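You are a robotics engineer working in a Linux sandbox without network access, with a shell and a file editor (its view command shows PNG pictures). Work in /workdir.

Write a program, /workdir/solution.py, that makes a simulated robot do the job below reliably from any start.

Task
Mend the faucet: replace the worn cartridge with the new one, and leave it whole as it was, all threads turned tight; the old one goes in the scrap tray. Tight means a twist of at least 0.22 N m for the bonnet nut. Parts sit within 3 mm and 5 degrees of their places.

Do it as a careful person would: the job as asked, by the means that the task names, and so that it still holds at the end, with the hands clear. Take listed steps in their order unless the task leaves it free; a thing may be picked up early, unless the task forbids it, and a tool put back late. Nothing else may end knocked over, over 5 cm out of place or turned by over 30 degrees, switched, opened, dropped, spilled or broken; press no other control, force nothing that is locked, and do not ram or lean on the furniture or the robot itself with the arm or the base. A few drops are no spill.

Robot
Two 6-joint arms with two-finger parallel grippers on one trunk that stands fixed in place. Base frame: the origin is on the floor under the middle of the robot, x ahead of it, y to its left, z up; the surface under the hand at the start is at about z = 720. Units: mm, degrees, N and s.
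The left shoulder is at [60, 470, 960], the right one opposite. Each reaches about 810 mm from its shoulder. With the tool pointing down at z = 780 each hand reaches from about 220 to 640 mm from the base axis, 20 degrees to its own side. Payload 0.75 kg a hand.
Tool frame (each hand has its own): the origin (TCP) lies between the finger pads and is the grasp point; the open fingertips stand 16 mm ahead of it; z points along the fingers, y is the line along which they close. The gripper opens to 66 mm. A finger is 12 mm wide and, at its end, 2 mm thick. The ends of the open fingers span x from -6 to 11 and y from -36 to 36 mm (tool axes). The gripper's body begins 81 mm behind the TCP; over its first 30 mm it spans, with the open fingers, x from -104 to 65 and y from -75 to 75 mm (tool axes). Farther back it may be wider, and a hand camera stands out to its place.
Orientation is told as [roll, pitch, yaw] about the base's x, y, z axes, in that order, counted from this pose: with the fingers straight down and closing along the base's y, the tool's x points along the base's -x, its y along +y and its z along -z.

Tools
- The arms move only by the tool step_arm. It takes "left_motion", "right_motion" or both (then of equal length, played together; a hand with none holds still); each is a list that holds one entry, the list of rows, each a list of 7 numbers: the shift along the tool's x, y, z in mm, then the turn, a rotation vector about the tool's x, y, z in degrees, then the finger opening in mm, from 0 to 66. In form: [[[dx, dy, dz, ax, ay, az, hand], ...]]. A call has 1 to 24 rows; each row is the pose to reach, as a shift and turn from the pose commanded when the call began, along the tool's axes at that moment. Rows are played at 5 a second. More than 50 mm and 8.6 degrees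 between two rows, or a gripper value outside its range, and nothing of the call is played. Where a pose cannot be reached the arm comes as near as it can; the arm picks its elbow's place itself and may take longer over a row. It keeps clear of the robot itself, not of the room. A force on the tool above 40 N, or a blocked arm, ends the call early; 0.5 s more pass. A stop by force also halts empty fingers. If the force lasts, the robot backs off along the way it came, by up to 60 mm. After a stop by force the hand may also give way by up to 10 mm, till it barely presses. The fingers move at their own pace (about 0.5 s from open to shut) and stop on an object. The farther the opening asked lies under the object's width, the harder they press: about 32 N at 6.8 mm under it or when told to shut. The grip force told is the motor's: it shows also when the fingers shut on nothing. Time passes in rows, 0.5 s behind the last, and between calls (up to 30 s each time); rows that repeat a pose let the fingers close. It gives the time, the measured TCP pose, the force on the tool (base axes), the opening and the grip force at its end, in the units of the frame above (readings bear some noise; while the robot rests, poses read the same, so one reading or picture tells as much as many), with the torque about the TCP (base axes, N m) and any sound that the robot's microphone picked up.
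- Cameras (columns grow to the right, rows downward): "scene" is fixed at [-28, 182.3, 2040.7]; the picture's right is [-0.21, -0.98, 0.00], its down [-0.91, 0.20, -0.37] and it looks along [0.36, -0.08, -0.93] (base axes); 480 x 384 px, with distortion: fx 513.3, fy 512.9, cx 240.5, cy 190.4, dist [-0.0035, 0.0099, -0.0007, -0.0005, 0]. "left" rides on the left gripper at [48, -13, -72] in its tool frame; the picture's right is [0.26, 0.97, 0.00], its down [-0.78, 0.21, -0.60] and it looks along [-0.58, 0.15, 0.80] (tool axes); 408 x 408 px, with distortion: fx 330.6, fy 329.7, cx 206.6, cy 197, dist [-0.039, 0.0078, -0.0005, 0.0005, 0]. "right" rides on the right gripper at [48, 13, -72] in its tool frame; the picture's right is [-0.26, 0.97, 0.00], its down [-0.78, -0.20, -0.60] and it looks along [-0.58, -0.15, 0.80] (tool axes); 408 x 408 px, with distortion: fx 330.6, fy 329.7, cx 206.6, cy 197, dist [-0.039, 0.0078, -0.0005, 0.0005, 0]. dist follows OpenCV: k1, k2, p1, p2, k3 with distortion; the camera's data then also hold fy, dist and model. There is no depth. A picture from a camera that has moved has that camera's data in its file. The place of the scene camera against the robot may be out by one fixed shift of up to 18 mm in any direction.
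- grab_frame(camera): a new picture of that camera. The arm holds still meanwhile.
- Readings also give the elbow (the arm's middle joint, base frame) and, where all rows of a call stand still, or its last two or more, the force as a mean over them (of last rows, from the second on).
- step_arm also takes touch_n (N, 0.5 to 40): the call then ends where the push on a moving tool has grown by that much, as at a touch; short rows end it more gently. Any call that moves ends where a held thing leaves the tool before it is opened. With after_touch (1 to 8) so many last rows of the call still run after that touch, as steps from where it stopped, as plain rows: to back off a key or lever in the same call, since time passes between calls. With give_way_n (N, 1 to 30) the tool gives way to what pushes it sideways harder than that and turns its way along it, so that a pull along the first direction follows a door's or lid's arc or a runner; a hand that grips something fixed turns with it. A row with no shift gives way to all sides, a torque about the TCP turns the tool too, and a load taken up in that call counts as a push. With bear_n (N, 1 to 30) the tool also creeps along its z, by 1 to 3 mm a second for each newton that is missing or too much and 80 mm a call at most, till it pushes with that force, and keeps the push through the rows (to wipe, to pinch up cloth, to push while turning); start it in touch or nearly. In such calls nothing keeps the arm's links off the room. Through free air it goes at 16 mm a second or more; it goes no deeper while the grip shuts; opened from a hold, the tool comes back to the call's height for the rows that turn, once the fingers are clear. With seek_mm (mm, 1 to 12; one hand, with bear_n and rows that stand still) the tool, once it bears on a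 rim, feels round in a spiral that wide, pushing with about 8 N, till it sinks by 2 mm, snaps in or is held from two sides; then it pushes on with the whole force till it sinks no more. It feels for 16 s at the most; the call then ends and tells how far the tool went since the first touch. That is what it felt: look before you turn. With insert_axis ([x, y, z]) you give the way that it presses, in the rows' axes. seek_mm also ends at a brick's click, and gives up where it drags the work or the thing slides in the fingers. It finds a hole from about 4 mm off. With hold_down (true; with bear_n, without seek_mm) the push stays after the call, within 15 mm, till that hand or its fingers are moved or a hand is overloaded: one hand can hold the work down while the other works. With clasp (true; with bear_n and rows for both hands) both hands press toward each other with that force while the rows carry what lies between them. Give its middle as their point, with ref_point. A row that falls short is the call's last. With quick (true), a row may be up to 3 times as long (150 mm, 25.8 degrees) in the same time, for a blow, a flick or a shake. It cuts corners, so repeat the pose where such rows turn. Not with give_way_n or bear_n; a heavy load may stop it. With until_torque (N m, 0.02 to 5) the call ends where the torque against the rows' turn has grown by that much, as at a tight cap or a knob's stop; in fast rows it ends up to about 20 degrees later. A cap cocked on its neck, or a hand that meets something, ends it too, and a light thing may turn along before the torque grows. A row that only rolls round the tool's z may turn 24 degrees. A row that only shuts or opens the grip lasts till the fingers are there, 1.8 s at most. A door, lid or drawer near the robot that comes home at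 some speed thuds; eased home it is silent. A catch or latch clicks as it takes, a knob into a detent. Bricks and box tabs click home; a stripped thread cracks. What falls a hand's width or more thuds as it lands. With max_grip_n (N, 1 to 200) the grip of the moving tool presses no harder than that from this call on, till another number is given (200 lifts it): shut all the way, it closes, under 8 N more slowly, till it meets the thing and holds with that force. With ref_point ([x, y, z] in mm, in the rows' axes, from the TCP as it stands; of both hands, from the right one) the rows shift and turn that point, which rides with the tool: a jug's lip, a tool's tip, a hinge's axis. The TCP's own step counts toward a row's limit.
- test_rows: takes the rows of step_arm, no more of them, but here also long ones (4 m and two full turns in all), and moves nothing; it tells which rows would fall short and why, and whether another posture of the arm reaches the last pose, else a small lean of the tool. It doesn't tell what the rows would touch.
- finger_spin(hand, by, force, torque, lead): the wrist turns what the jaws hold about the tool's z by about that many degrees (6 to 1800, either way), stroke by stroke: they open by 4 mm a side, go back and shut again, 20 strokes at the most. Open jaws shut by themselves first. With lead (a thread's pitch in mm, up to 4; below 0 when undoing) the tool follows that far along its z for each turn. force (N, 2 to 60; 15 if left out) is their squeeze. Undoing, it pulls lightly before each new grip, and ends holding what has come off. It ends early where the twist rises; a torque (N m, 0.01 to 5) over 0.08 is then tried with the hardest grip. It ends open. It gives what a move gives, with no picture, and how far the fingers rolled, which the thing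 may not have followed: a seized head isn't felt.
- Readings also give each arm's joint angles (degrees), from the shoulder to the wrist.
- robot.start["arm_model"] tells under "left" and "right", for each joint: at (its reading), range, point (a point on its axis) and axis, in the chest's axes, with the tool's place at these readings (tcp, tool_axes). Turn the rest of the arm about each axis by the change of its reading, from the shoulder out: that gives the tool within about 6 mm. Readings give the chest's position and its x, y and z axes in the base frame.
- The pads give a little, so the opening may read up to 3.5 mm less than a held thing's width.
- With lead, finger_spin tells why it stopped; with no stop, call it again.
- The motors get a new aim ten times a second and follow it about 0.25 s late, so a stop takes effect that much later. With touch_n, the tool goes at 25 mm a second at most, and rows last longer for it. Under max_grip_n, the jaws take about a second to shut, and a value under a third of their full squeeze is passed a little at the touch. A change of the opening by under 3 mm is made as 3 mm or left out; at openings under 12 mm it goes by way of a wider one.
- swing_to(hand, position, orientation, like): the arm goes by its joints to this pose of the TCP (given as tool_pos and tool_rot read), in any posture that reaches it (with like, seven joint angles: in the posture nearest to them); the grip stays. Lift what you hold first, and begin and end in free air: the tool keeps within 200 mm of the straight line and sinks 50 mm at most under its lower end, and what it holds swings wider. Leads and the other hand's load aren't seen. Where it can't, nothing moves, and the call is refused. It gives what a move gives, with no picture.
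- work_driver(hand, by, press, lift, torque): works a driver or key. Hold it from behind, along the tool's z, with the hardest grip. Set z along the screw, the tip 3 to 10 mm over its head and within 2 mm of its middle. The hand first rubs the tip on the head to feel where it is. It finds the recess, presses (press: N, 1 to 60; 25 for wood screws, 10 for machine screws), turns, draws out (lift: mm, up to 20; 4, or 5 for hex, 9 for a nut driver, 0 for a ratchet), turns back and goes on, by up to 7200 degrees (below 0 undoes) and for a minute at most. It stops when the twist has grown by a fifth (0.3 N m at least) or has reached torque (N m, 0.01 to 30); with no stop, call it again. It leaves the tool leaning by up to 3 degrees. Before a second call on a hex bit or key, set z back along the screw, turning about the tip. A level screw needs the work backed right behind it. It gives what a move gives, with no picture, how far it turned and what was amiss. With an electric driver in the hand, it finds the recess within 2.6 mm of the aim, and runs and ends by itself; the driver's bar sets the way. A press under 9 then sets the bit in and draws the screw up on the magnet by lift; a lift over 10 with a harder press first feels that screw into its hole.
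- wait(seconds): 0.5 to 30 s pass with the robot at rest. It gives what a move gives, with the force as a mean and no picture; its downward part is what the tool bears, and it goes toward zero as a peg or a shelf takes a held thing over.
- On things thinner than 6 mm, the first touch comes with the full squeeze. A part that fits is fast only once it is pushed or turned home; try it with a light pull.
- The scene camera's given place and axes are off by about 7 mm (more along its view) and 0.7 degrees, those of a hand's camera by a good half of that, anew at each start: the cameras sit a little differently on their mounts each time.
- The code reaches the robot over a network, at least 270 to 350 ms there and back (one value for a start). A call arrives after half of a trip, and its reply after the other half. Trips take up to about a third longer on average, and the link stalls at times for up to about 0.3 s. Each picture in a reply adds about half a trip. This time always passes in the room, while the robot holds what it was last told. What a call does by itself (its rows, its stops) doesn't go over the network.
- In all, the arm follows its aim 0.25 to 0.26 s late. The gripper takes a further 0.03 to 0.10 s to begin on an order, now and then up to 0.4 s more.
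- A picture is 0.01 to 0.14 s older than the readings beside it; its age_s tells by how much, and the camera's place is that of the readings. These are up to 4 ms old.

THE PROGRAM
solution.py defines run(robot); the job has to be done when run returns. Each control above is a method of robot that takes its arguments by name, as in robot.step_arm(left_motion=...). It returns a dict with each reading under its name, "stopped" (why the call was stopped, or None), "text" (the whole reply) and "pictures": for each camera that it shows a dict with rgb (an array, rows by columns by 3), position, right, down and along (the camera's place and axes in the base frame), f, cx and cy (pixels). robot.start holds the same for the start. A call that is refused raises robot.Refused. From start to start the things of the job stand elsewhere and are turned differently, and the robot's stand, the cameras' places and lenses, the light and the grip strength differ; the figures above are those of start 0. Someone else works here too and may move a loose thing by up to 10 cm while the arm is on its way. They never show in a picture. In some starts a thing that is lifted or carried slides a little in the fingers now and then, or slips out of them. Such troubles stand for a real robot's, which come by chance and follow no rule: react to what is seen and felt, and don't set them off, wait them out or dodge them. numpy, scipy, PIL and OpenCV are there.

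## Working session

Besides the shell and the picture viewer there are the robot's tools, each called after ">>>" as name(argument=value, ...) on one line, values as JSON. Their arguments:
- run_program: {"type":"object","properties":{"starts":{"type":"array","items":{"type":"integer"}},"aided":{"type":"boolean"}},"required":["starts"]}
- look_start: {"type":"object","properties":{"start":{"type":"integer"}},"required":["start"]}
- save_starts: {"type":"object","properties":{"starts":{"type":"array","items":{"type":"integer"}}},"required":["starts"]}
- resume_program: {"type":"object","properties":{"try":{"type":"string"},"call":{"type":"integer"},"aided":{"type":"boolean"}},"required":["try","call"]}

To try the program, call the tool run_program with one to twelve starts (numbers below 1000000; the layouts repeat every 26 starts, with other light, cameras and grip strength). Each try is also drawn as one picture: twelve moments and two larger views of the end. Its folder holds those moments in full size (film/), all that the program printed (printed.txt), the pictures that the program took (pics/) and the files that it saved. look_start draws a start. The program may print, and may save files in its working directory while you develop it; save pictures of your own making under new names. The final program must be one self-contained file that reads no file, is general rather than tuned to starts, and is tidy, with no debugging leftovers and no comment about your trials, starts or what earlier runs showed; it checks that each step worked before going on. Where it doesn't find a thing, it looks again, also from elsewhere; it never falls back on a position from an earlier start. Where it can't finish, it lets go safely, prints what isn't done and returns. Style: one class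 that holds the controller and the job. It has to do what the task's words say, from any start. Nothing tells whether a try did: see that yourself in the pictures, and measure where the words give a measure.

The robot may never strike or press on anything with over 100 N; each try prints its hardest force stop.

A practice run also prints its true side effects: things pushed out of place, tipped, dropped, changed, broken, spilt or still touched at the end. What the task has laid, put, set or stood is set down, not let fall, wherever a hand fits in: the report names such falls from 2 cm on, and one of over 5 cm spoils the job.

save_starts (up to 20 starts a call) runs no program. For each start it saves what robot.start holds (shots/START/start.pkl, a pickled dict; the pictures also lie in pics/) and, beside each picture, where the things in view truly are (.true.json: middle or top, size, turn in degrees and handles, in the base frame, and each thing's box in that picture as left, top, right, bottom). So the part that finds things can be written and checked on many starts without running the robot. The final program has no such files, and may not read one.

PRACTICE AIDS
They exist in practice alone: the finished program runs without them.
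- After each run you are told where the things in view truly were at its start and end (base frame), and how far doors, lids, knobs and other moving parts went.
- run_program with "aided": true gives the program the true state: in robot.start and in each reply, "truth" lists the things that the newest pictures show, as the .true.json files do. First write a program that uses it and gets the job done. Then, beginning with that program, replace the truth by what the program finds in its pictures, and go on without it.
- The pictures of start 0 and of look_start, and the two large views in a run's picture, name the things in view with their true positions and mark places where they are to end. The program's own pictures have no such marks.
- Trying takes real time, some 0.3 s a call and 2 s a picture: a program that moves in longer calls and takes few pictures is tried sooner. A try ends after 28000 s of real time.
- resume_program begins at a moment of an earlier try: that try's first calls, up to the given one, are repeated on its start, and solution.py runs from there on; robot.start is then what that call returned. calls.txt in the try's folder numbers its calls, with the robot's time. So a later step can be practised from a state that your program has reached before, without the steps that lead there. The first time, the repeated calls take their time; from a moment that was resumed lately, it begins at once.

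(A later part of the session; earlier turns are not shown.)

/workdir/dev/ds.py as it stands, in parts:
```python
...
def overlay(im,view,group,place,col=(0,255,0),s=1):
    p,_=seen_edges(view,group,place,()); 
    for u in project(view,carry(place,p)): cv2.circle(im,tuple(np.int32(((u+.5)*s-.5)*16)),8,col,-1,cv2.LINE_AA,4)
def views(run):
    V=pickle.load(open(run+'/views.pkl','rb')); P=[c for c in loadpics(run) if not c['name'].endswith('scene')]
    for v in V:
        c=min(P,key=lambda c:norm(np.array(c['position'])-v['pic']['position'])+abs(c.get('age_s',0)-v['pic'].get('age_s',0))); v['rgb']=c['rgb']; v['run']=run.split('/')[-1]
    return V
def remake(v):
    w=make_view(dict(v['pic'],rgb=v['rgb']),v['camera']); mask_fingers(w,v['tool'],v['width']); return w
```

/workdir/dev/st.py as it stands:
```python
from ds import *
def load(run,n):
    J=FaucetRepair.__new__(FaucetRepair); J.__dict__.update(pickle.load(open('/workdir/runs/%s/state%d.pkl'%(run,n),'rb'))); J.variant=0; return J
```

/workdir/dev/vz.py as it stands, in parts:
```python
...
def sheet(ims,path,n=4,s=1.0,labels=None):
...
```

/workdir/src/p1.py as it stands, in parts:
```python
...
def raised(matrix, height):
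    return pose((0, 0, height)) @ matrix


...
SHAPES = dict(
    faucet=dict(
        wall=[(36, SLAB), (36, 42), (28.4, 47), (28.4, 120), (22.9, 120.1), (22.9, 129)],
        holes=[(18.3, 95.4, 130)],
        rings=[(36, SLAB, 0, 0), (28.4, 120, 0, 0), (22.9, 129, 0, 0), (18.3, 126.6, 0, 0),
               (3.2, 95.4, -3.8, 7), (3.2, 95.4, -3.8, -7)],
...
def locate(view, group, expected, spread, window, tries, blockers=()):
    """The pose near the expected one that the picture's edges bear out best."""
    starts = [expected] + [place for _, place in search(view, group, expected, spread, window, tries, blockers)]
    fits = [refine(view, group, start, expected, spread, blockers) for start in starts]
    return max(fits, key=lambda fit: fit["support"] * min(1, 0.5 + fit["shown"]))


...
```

View /workdir/dev/s.png

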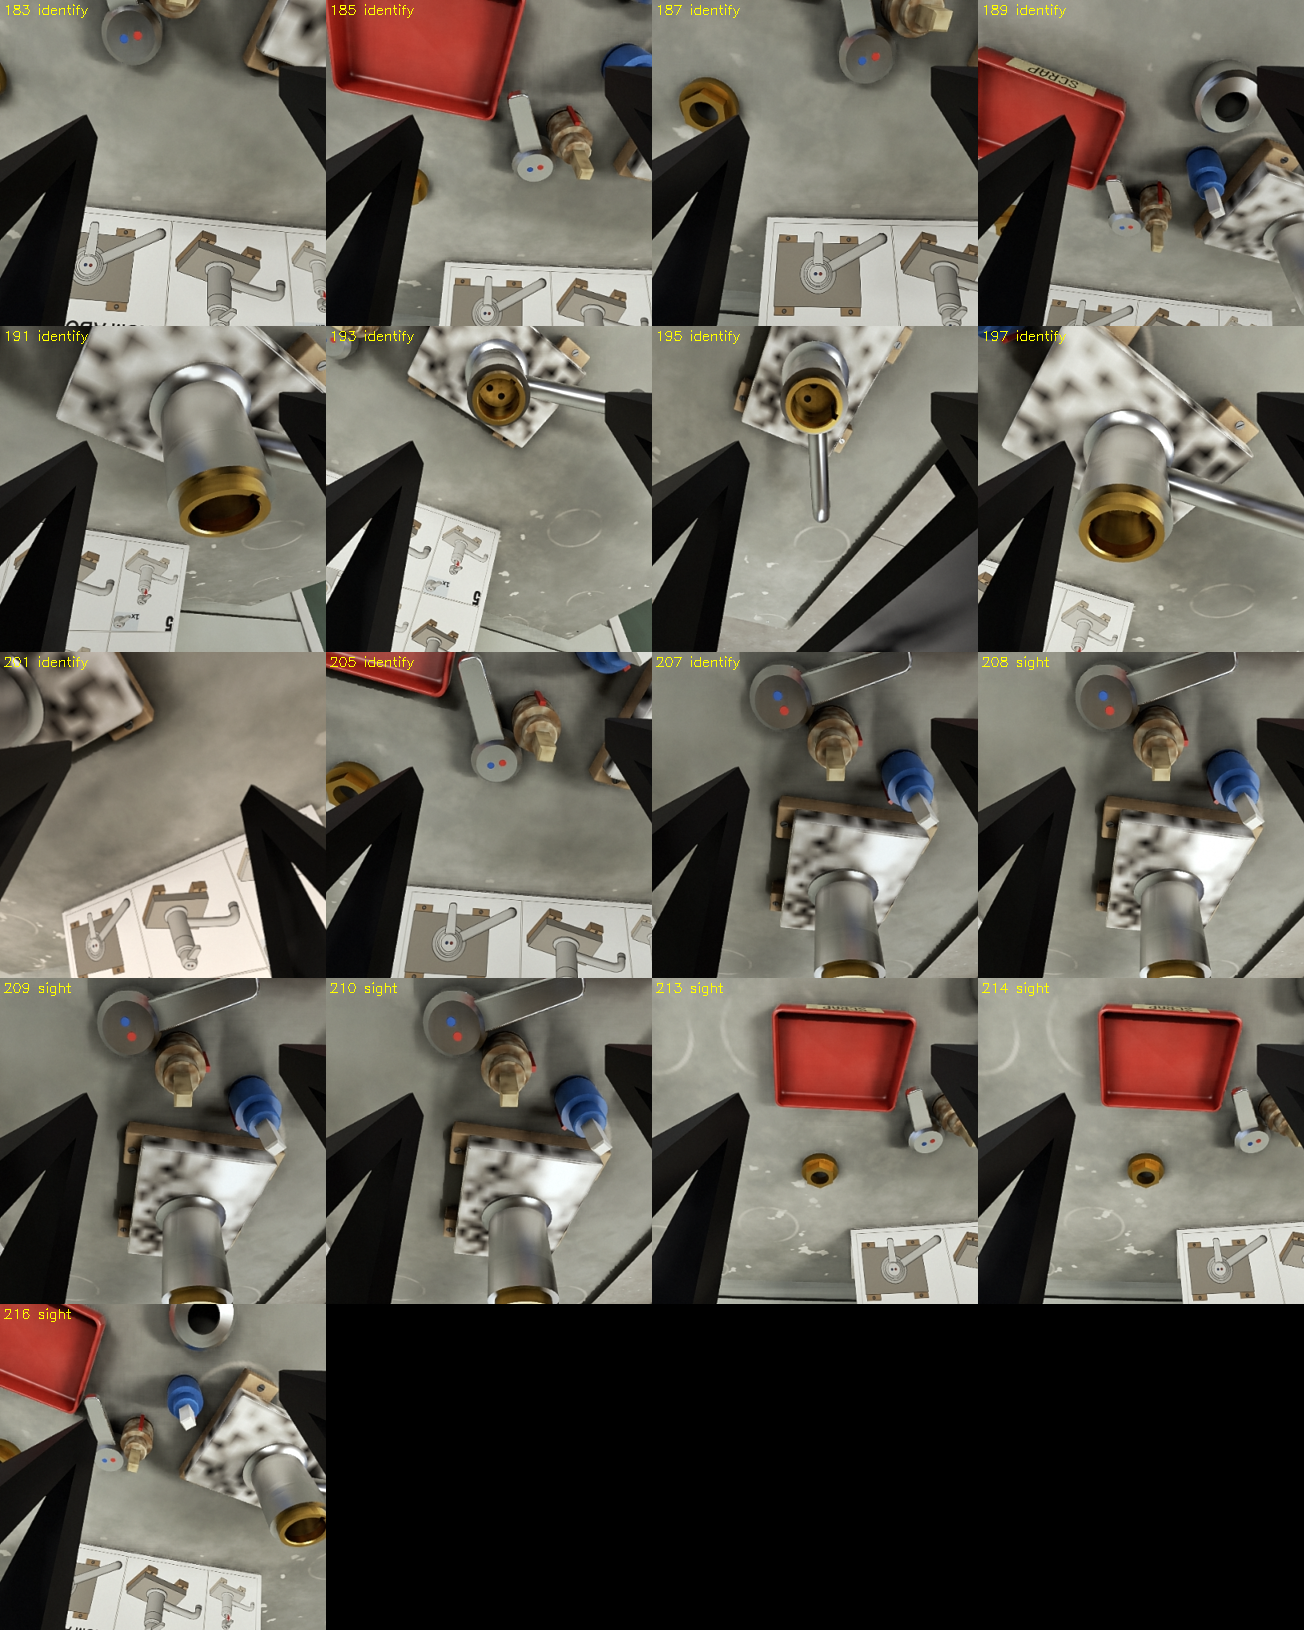

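```bash
cd /workdir/dev; grep -v "^=== state\|bear\|>>" ../runs/036_start33/trace.txt | cut -c1-200 | sed -n 10,130p
```

```text
  66-67 t151 grip l w 55.9 hold [  0.26  -0.00 -23.39  -0.40   0.30 179.89]
  67-74 t159 draw l 18 True
  75-76 t162 check_hold l w 55.9 hold [  0.52  -0.19 -23.44  -0.32   0.34 179.61] | est-true [-3.40 -2.05  0.96] yaw 180/-180 tilt 0/1
DROP
Mishap: the dome has slipped out of the fingers
  79-81 t172 free_hands  
  83-83 t177 identify  dome at [ 442.00   68.00  720.00] score 0.00
  83-85 t183 identify  dome at [ 416.27   47.91  849.00] score 0.35 | est-true [-179.88  -57.62  102.32] yaw 154/91 tilt 38/0
  85-88 t192 identify  dome at [ 390.00   72.00  720.00] score 0.42 | est-true [-214.56  -92.67   20.96] yaw 81/91 tilt 78/0
  88-88 t192 identify  dome at [ 470.00   24.00  720.00] score 0.00
  88-93 t209 identify  dome at [ 494.00   76.00  720.00] score 0.44 | est-true [-118.60  -71.84    7.33] yaw -14/91 tilt 85/0
  93-96 t220 identify  dome at [ 506.00  216.00  720.00] score 0.20 | est-true [-103.39   91.53  -11.97] yaw 68/91 tilt 6/0
  96-100 t232 identify  dome at [ 586.00  148.00  720.00] score 0.81 | est-true [-2.96 -3.34  0.60] yaw 57/91 tilt 1/0
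 100-101 t232 sight l lever False | est-true [-2.72 -2.50  0.69] yaw 152/152 tilt 0/0
 102-103 t240 sight l lever True | est-true [-1.92 -2.88 -0.68] yaw 152/152 tilt 0/0
  81-103 t240 seek  dome True ['worn', 'nut']
 103-103 t240 plan  ('nut', 'table') left tool [ 416.27   47.91  862.00] tilt 0 -> table
 105-105 t244 gauge  nut 0.1 | est-true [-3.73 -2.09  0.20] yaw -180/-180 tilt 0/0
 107-107 t250 sweep l [-110, 200]
 109-110 t256 grip l w 49.4 hold [ -0.36   0.00 -22.31   0.02  -0.07  19.98]
 113-114 t269 grip l w 50.2 hold [ -0.14   0.00 -22.83  -0.08  -0.15  19.93]
 118-119 t284 grip l w 49.8 hold [  0.12   0.00 -23.16  -0.13  -0.25  19.98]
 122-123 t296 grip l w 49.8 hold [  1.10   0.00 -23.74  -0.18  -0.46  19.88]
 128-129 t312 grip l w 50.2 hold [ -0.32   0.00 -21.44  -0.28  -0.26  19.80]
 133-134 t324 grip l w 50.5 hold [   0.76   -0.00  -22.70   -0.45    0.72 -179.88]
 134-141 t333 draw l 13 True
 142-143 t336 check_hold l w 50.5 hold [  0.62  -0.05 -18.27   0.28  -0.87 179.79] | est-true [-3.90 -2.27 -0.30] yaw 180/-75 tilt 1/1
DROP
Mishap: the bonnet nut has slipped out of the fingers
 146-148 t346 free_hands  
 150-152 t355 identify  nut at [ 506.00  216.00  720.00] score 0.00 | est-true [-63.64 133.12 -22.63] yaw 48/34 tilt 8/180
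 152-155 t364 identify  nut at [ 494.00   76.00  720.00] score 0.48 | est-true [-88.72 -10.34  -9.80] yaw -27/34 tilt 7/180
 155-159 t378 identify  nut at [ 558.00  108.00  720.00] score 0.77 | est-true [-2.66 -1.29 -2.95] yaw 31/34 tilt 179/180
 159-160 t378 sight l lever False | est-true [-1.92 -2.88 -0.68] yaw 152/152 tilt 0/0
 161-162 t386 sight l lever True | est-true [-2.27 -2.43 -0.60] yaw 152/152 tilt 0/0
 162-163 t386 sight l dome True | est-true [-3.56 -2.42  0.69] yaw 57/85 tilt 0/0
 148-163 t386 seek  nut True ['worn']
 163-163 t386 plan  ('nut', 'table') left tool [ 559.25  114.70  740.76] tilt 18 -> hand
 165-166 t396 sight l nut True | est-true [-3.93 -1.82  0.54] yaw -32/34 tilt 180/180
 171-172 t407 grip l w 50.2 hold [   3.30   -0.00   -3.46 -175.39  -12.84   28.22]
 173-174 check_hold RAISES the bonnet nut is not seen in the fingers
Mishap: the bonnet nut is not seen in the fingers
 175-176 t413 check_hold l w 50.2 hold [   3.65   -0.17   -4.23 -175.61  -13.26   27.95] | est-true [-3.20 -2.15  0.36] yaw 154/34 tilt 179/179
 174-194 t443 free_hands  
 194-194 t443 plan  ('nut', 'table') left tool [ 493.43  397.41  744.61] tilt 0 -> hand
 195-196 t452 sight l nut True
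 198-199 t459 grip l w 49.0 hold [  -0.04    0.00   -2.18 -122.21  131.90    0.24]
 200-201 t462 check_hold l w 49.0 hold [   0.12   -0.15   -2.26  122.08 -131.80    0.18] | est-true [-2.47 -2.12  0.19] yaw 113/25 tilt 179/179
 204-205 t477 check_hold l w 49.0 hold [   0.04   -0.17   -1.89  121.93 -131.63   -0.26] | est-true [-2.02 -0.28 -0.46] yaw -105/-180 tilt 108/108
 212-213 t495 grip r w 49.8 hold [  6.18   0.00 -18.91 -49.59  -9.01 153.39]
 201-215 t500 hand_over l 
 221-222 t525 check_hold r w 49.8 hold [  6.93   0.11 -19.44 -49.29  -8.60 153.09] | est-true [ 0.82 -2.03 -0.44] yaw 84/-156 tilt 0/0
 232-233 t541 sight r nut True | est-true [ 0.90 -1.41 -0.16] yaw 84/-156 tilt 0/0
 233-233 t541 plan  ('worn', 'tray') left tool [ 416.32   47.95  883.50] tilt 0 -> [266.43  -2.38   0.00]
 238-238 t556 gauge  worn 0.4 | est-true [-3.13 -3.05 -1.20] yaw -180/-180 tilt 0/1
 240-241 t563 grip l w 9.1 hold [  0.52  -0.00 -68.17  -0.12   0.13 179.94]
 241-252 t577 draw l 39 True
 253-254 t578 check_hold l w 9.1 hold [  1.51  -0.95 -69.16  -1.36   1.45 179.88] | est-true [-3.68 -1.95 -1.44] yaw 180/-180 tilt 1/2
DROP
Mishap: the worn cartridge has slipped out of the fingers
 259-261 t596 free_hands  
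 264-266 t610 identify  worn at [310.00 -36.00 720.00] score 0.40 | est-true [  3.50  21.78  15.08] yaw 82/76 tilt 1/90
 266-270 t621 identify  worn at [302.00 -88.00 720.00] score 0.70 | est-true [-4.16 -1.51 -2.48] yaw 55/76 tilt 89/90
 261-270 t621 seek  worn True []
 270-270 t621 plan  ('worn', 'tray') right tool [303.47 -48.73 738.65] tilt 0 -> hand
 274-275 t645 sight r worn True | est-true [-3.02 -3.06 -1.34] yaw 76/76 tilt 90/90
 277-278 t652 grip r w 33.1 hold [-18.70   0.00  -3.56 127.56  -0.01 126.90]
 279-280 t654 check_hold r w 33.1 hold [ -19.13    0.11   -1.79 -128.20    3.74 -124.16] | est-true [-2.73 -3.00 -0.58] yaw 78/76 tilt 91/90
 285-286 check_hold RAISES the worn cartridge is not seen in the fingers
 280-286 hand_over RAISES the worn cartridge is not seen in the fingers
Mishap: the worn cartridge is not seen in the fingers
 287-288 check_hold RAISES the worn cartridge is not seen in the fingers
 286-308 t713 free_hands  
 308-308 t713 plan  ('worn', 'tray') right tool [ 499.74 -283.37  739.99] tilt 0 -> hand
 309-310 t717 sight r worn True | est-true [ 0.49 -0.31 -2.73] yaw -157/-158 tilt 90/90
 312-313 t724 grip r w 33.1 hold [-17.38   0.00  -4.13 127.18   0.10 127.35]
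 314-315 check_hold RAISES the worn cartridge is not seen in the fingers
Mishap: the worn cartridge is not seen in the fingers
 316-317 check_hold RAISES the worn cartridge is not seen in the fingers
 315-335 t756 free_hands  
 335-335 t756 plan  ('worn', 'tray') right tool [ 499.66 -283.99  738.35] tilt 0 -> hand
 336-337 t759 sight r worn True | est-true [-0.32 -0.61 -2.44] yaw -157/-158 tilt 90/90
 339-340 t766 grip r w 33.1 hold [-18.91   0.00  -3.60 127.45   0.20 127.06]
 341-342 t768 check_hold r w 33.1 hold [-18.89   0.19  -1.68 126.57   4.47 123.62] | est-true [-0.62 -0.07 -0.79] yaw -161/-158 tilt 91/90
 345-346 t778 check_hold r w 33.1 hold [-18.91   0.23  -1.63 126.62   4.33 123.54] | est-true [-2.46 -2.11 -1.06] yaw -99/-94 tilt 47/46
 351-352 t794 grip l w 9.1 hold [  0.96   0.00 -77.82   0.01  -0.34  -3.45]
 342-354 t798 hand_over r 
 360-361 t817 check_hold l w 9.1 hold [  1.53  -0.21 -78.90  -0.08  -0.41  -3.63] | est-true [-2.63 -2.45 -0.99] yaw -13/-10 tilt 0/0
 371-372 t833 sight l worn True | est-true [-0.98 -2.32 -1.05] yaw -9/-10 tilt 0/0
 372-372 t833 plan  ('worn', 'tray') left tool [ 494.31  396.63  788.50] tilt 10 -> [266.30  -2.16   0.00]
 373-374 t838 sight l worn True | est-true [-1.44 -2.50 -1.00] yaw -10/-10 tilt 0/0
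 376-377 t845 grip l w 9.1 hold [ 10.95   0.00 -68.05  -0.09 -10.00   0.11]
 378-379 t847 check_hold l w 9.1 hold [  9.93   0.31 -68.22   0.34  -9.46   0.70] | est-true [-2.25 -2.98 -0.56] yaw -9/-10 tilt 0/1
 382-383 t858 check_hold l w 9.1 hold [  9.99   0.10 -68.54   0.11  -9.33   0.55] | est-true [-3.45 -1.01 -1.96] yaw -0/0 tilt 0/1
 394-395 t875 sight l worn True | est-true [-3.28 -0.36 -1.48] yaw -0/0 tilt 0/0
 395-395 t875 plan  ('worn', 'tray') right tool [267.27  -4.36 788.22] tilt 0 -> tray
 402-403 t899 sight r worn True | est-true [-3.87 -2.70 -1.55] yaw -1/0 tilt 0/0
 405-406 t905 grip r w 9.1 hold [   0.13   -0.00  -69.37    0.15    0.21 -179.93]
 407-408 t908 check_hold r w 9.1 hold [   0.49    0.02  -68.80    0.11    0.44 -179.35] | est-true [-3.31 -3.36 -0.40] yaw -0/0 tilt 0/0
 412-413 t921 check_hold r w 9.1 hold [  0.47  -0.22 -68.51  -0.44   0.36 179.82] | est-true [-1.35 -0.87 -0.45] yaw -146/-146 tilt 0/0
 413-414 t921 sight r tray True | est-true [-3.88 -0.00 -3.50] yaw 91/-180 tilt 0/0
 415-416 t924 check_hold r w 9.1 hold [  0.45  -0.22 -68.35  -0.54   0.39 179.41] | est-true [-1.75 -1.76 -0.26] yaw -147/-146 tilt 0/0
 425-426 t939 sight r worn True | est-true [-0.90 -1.21 -1.46] yaw -146/-146 tilt 0/0
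 426-426 t939 plan  ('new', 'faucet') right tool [ 450.00 -124.00  789.00] tilt 0 -> [266.30  -2.16   0.00]
 430-431 t952 sight r new True | est-true [-0.85 -2.28 -0.57] yaw 22/122 tilt 0/0
 431-431 t952 plan  ('new', 'faucet') right tool [ 456.81 -124.81  788.13] tilt 0 -> [266.30  -2.16   0.00]
 432-433 t956 sight r new True | est-true [-2.91 -1.73 -0.09] yaw 123/122 tilt 0/0
 433-433 t956 plan  ('new', 'faucet') right tool [ 456.87 -124.95  788.61] tilt 0 -> [266.30  -2.16   0.00]
 436-437 t971 sight r new True | est-true [-2.10 -2.13 -0.26] yaw 123/122 tilt 0/0
 439-440 t977 grip r w 9.1 hold [ -0.37   0.00 -69.03   0.20  -0.07 179.98]
 441-442 t980 check_hold r w 9.1 hold [ -1.51  -1.04 -69.25   0.78   1.59 178.98] | est-true [-2.34 -1.06 -0.92] yaw 122/122 tilt 1/0
DROP
Mishap: the new cartridge has slipped out of the fingers
 445-447 t990 free_hands  
 450-454 t1008 identify  new at [ 458.00 -120.00  720.00] score 0.77 | est-true [-0.94 -2.43 -1.10] yaw 33/122 tilt 0/0
 454-455 t1008 sight r tray False | est-true [-3.88 -0.00 -3.50] yaw 91/-180 tilt 0/0
 456-457 t1017 sight r tray True | est-true [ 2.55 -1.67 -4.60] yaw 91/-180 tilt 0/0
 457-458 t1017 sight r worn True | est-true [-1.35 -1.43 -1.98] yaw -147/-146 tilt 0/0
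 447-458 t1017 seek  new True []
 458-458 t1017 plan  ('new', 'faucet') right tool [ 454.24 -127.31  788.45] tilt 10 -> [266.30  -2.16   0.00]
 460-461 t1024 sight r new True | est-true [-2.64 -0.89 -1.24] yaw 123/122 tilt 0/0
```

```bash
cd /workdir; grep -l "left the tool" runs/0{2,3}*/calls.txt runs/0{2,3}*/trace.txt 2>/dev/null | head -40; ls runs/036_start33 | head -30
```

```text
runs/034_start13/trace.txt
runs/034_start14/trace.txt
runs/034_start18/trace.txt
runs/034_start8/trace.txt
runs/035_start29/trace.txt
calls.txt
film
film.png
log.pkl
pics
printed.txt
solution.py
state103.pkl
state148.pkl
state163.pkl
state194.pkl
state233.pkl
state261.pkl
state27.pkl
state270.pkl
state308.pkl
state335.pkl
state372.pkl
state395.pkl
state426.pkl
state447.pkl
state458.pkl
state486.pkl
state538.pkl
state540.pkl
state61.pkl
state81.pkl
trace.txt
views.pkl
```

```bash
cd /workdir/dev; export PYTHONPATH=.:$PYTHONPATH; cat > /tmp/a.py <<'EOF'
from st import *
V=views('/workdir/runs/036_start33')
ims=[];lab=[]
for v in V:
    if v['n'] in (174,176,280,286,288,315,317,342):
        view=remake(v); group=[(SHAPES[v['held']],v['hold'])]
        im=cv2.resize(v['rgb'],None,fx=1.5,fy=1.5); overlay(im,view,group,v['tool'],(0,255,0),1.5)
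        out=[]
        for slide, spread in itertools.product((0, 9, 18), ((2, 0.8, 4, 1.5, 4, 2), (5, 1, 6, 3, 14, 5))):
            fit = locate(view, group, raised(v['tool'], -slide), np.array(spread), 20, 80); out.append('%.2f/%.2f'%(fit['support'],fit['shown']))
        print(v['n'],*out)
        ims.append(im); lab.append(str(v['n']))
sheet(ims,'/workdir/dev/s.png',4,0.7,lab)
EOF
python /tmp/a.py; for r in 034_start13 034_start14 034_start18 034_start8 035_start29; do echo $r; grep -B4 -A1 "left the tool" ../runs/$r/trace.txt | cut -c1-180; done
```

```text
174 0.54/0.83 0.55/0.83 0.53/0.84 0.54/0.83 0.21/0.91 0.23/0.98
176 0.56/0.84 0.58/0.83 0.55/0.84 0.55/0.83 0.24/0.92 0.25/0.99
280 0.55/0.80 0.55/0.80 0.38/0.83 0.38/0.84 0.30/0.89 0.32/0.92
286 0.53/0.80 0.53/0.80 0.28/0.88 0.23/0.92 0.20/0.92 0.21/0.86
288 0.54/0.80 0.54/0.80 0.26/0.89 0.29/0.80 0.20/0.94 0.23/0.84
315 0.46/0.79 0.47/0.79 0.46/0.79 0.42/0.81 0.32/0.94 0.30/0.91
317 0.43/0.79 0.45/0.81 0.46/0.79 0.41/0.81 0.31/0.94 0.30/0.91
342 0.71/0.80 0.69/0.80 0.46/0.82 0.44/0.84 0.32/0.94 0.33/0.89
034_start13
  33-34 t93 grip l w 43.0 hold [  -0.12    0.00  -21.21   -0.13   -0.03 -179.94]
   >> 36 step_arm None ['heard: pop']
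  34-42 t102 draw l 21 True
  43-44 t104 check_hold l w 43.0 hold [   0.34   -0.00  -21.40    0.46    0.02 -179.51] | est-true [ 1.03  1.08  0.22] yaw -134/-135 tilt 0/0
   >> 45 step_arm stopped in row 4 (left hand): the held thing left the tool; the commanded pose is now the measured one ['heard: thud, thud', 'stopped in row 4 (left hand): the he
Mishap: the lever has slipped out of the fingers
034_start14
 366-366 t746 plan  ('dome', 'faucet') left tool [ 551.36  420.54  745.24] tilt 0 -> faucet
 369-370 t757 sight l dome True | est-true [ 7.22 -3.33  0.24] yaw 174/174 tilt 0/0
 373-374 t765 grip l w 55.4 hold [  0.36   0.00 -26.05  -0.43  -0.01 174.26]
 375-376 t767 check_hold l w 55.4 hold [ -0.39   0.10 -25.99  -0.11  -0.30 174.28] | est-true [ 7.24 -3.76  0.29] yaw 174/174 tilt 0/0
   >> 377 step_arm stopped in row 5 (left hand): the held thing left the tool; the commanded pose is now the measured one ['stopped in row 5 (left hand): the held thing left the to
Mishap: the dome has slipped out of the fingers
034_start18
=== state 250 ('new', 'faucet')
 250-250 t529 plan  ('new', 'faucet') left tool [ 287.09    5.01  789.01] tilt 0 -> faucet
 258-259 t557 sight l new True | est-true [ 6.22  6.19 -2.01] yaw 1/0 tilt 0/0
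 261-262 t564 grip l w 9.0 hold [  -0.35    0.00  -68.01   -0.04    0.10 -179.89]
   >> 263 step_arm stopped in row 6 (left hand): the held thing left the tool; the commanded pose is now the measured one ['stopped in row 6 (left hand): the held thing left the to
Mishap: the new cartridge has slipped out of the fingers
034_start8
 146-146 t316 gauge  worn 0.1 | est-true [-2.76 -3.15 -0.20] yaw 180/-180 tilt 0/0
 148-149 t324 grip l w 8.9 hold [  0.09   0.00 -71.11  -0.11  -0.12 180.00]
 149-160 t337 draw l 36 True
 161-162 t339 check_hold l w 8.9 hold [   1.83   -0.30  -85.39   18.48   -0.79 -175.03] | est-true [-2.27 -3.24 -0.06] yaw -176/-180 tilt 12/12
   >> 163 step_arm stopped in row 7 (left hand): the held thing left the tool; the commanded pose is now the measured one ['stopped in row 7 (left hand): the held thing left the to
Mishap: the worn cartridge has slipped out of the fingers
035_start29
   >> 38 step_arm None ['heard: pop']
JUMP new 45 [335.0, -27.0, 758.0] -> [369.0, -128.0, 759.0] tilt 0
   >> 46 step_arm stopped in row 4 (left hand): the held thing left the tool; the commanded pose is now the measured one ['heard: thud, thud', 'stopped in row 4 (left hand): the he
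```

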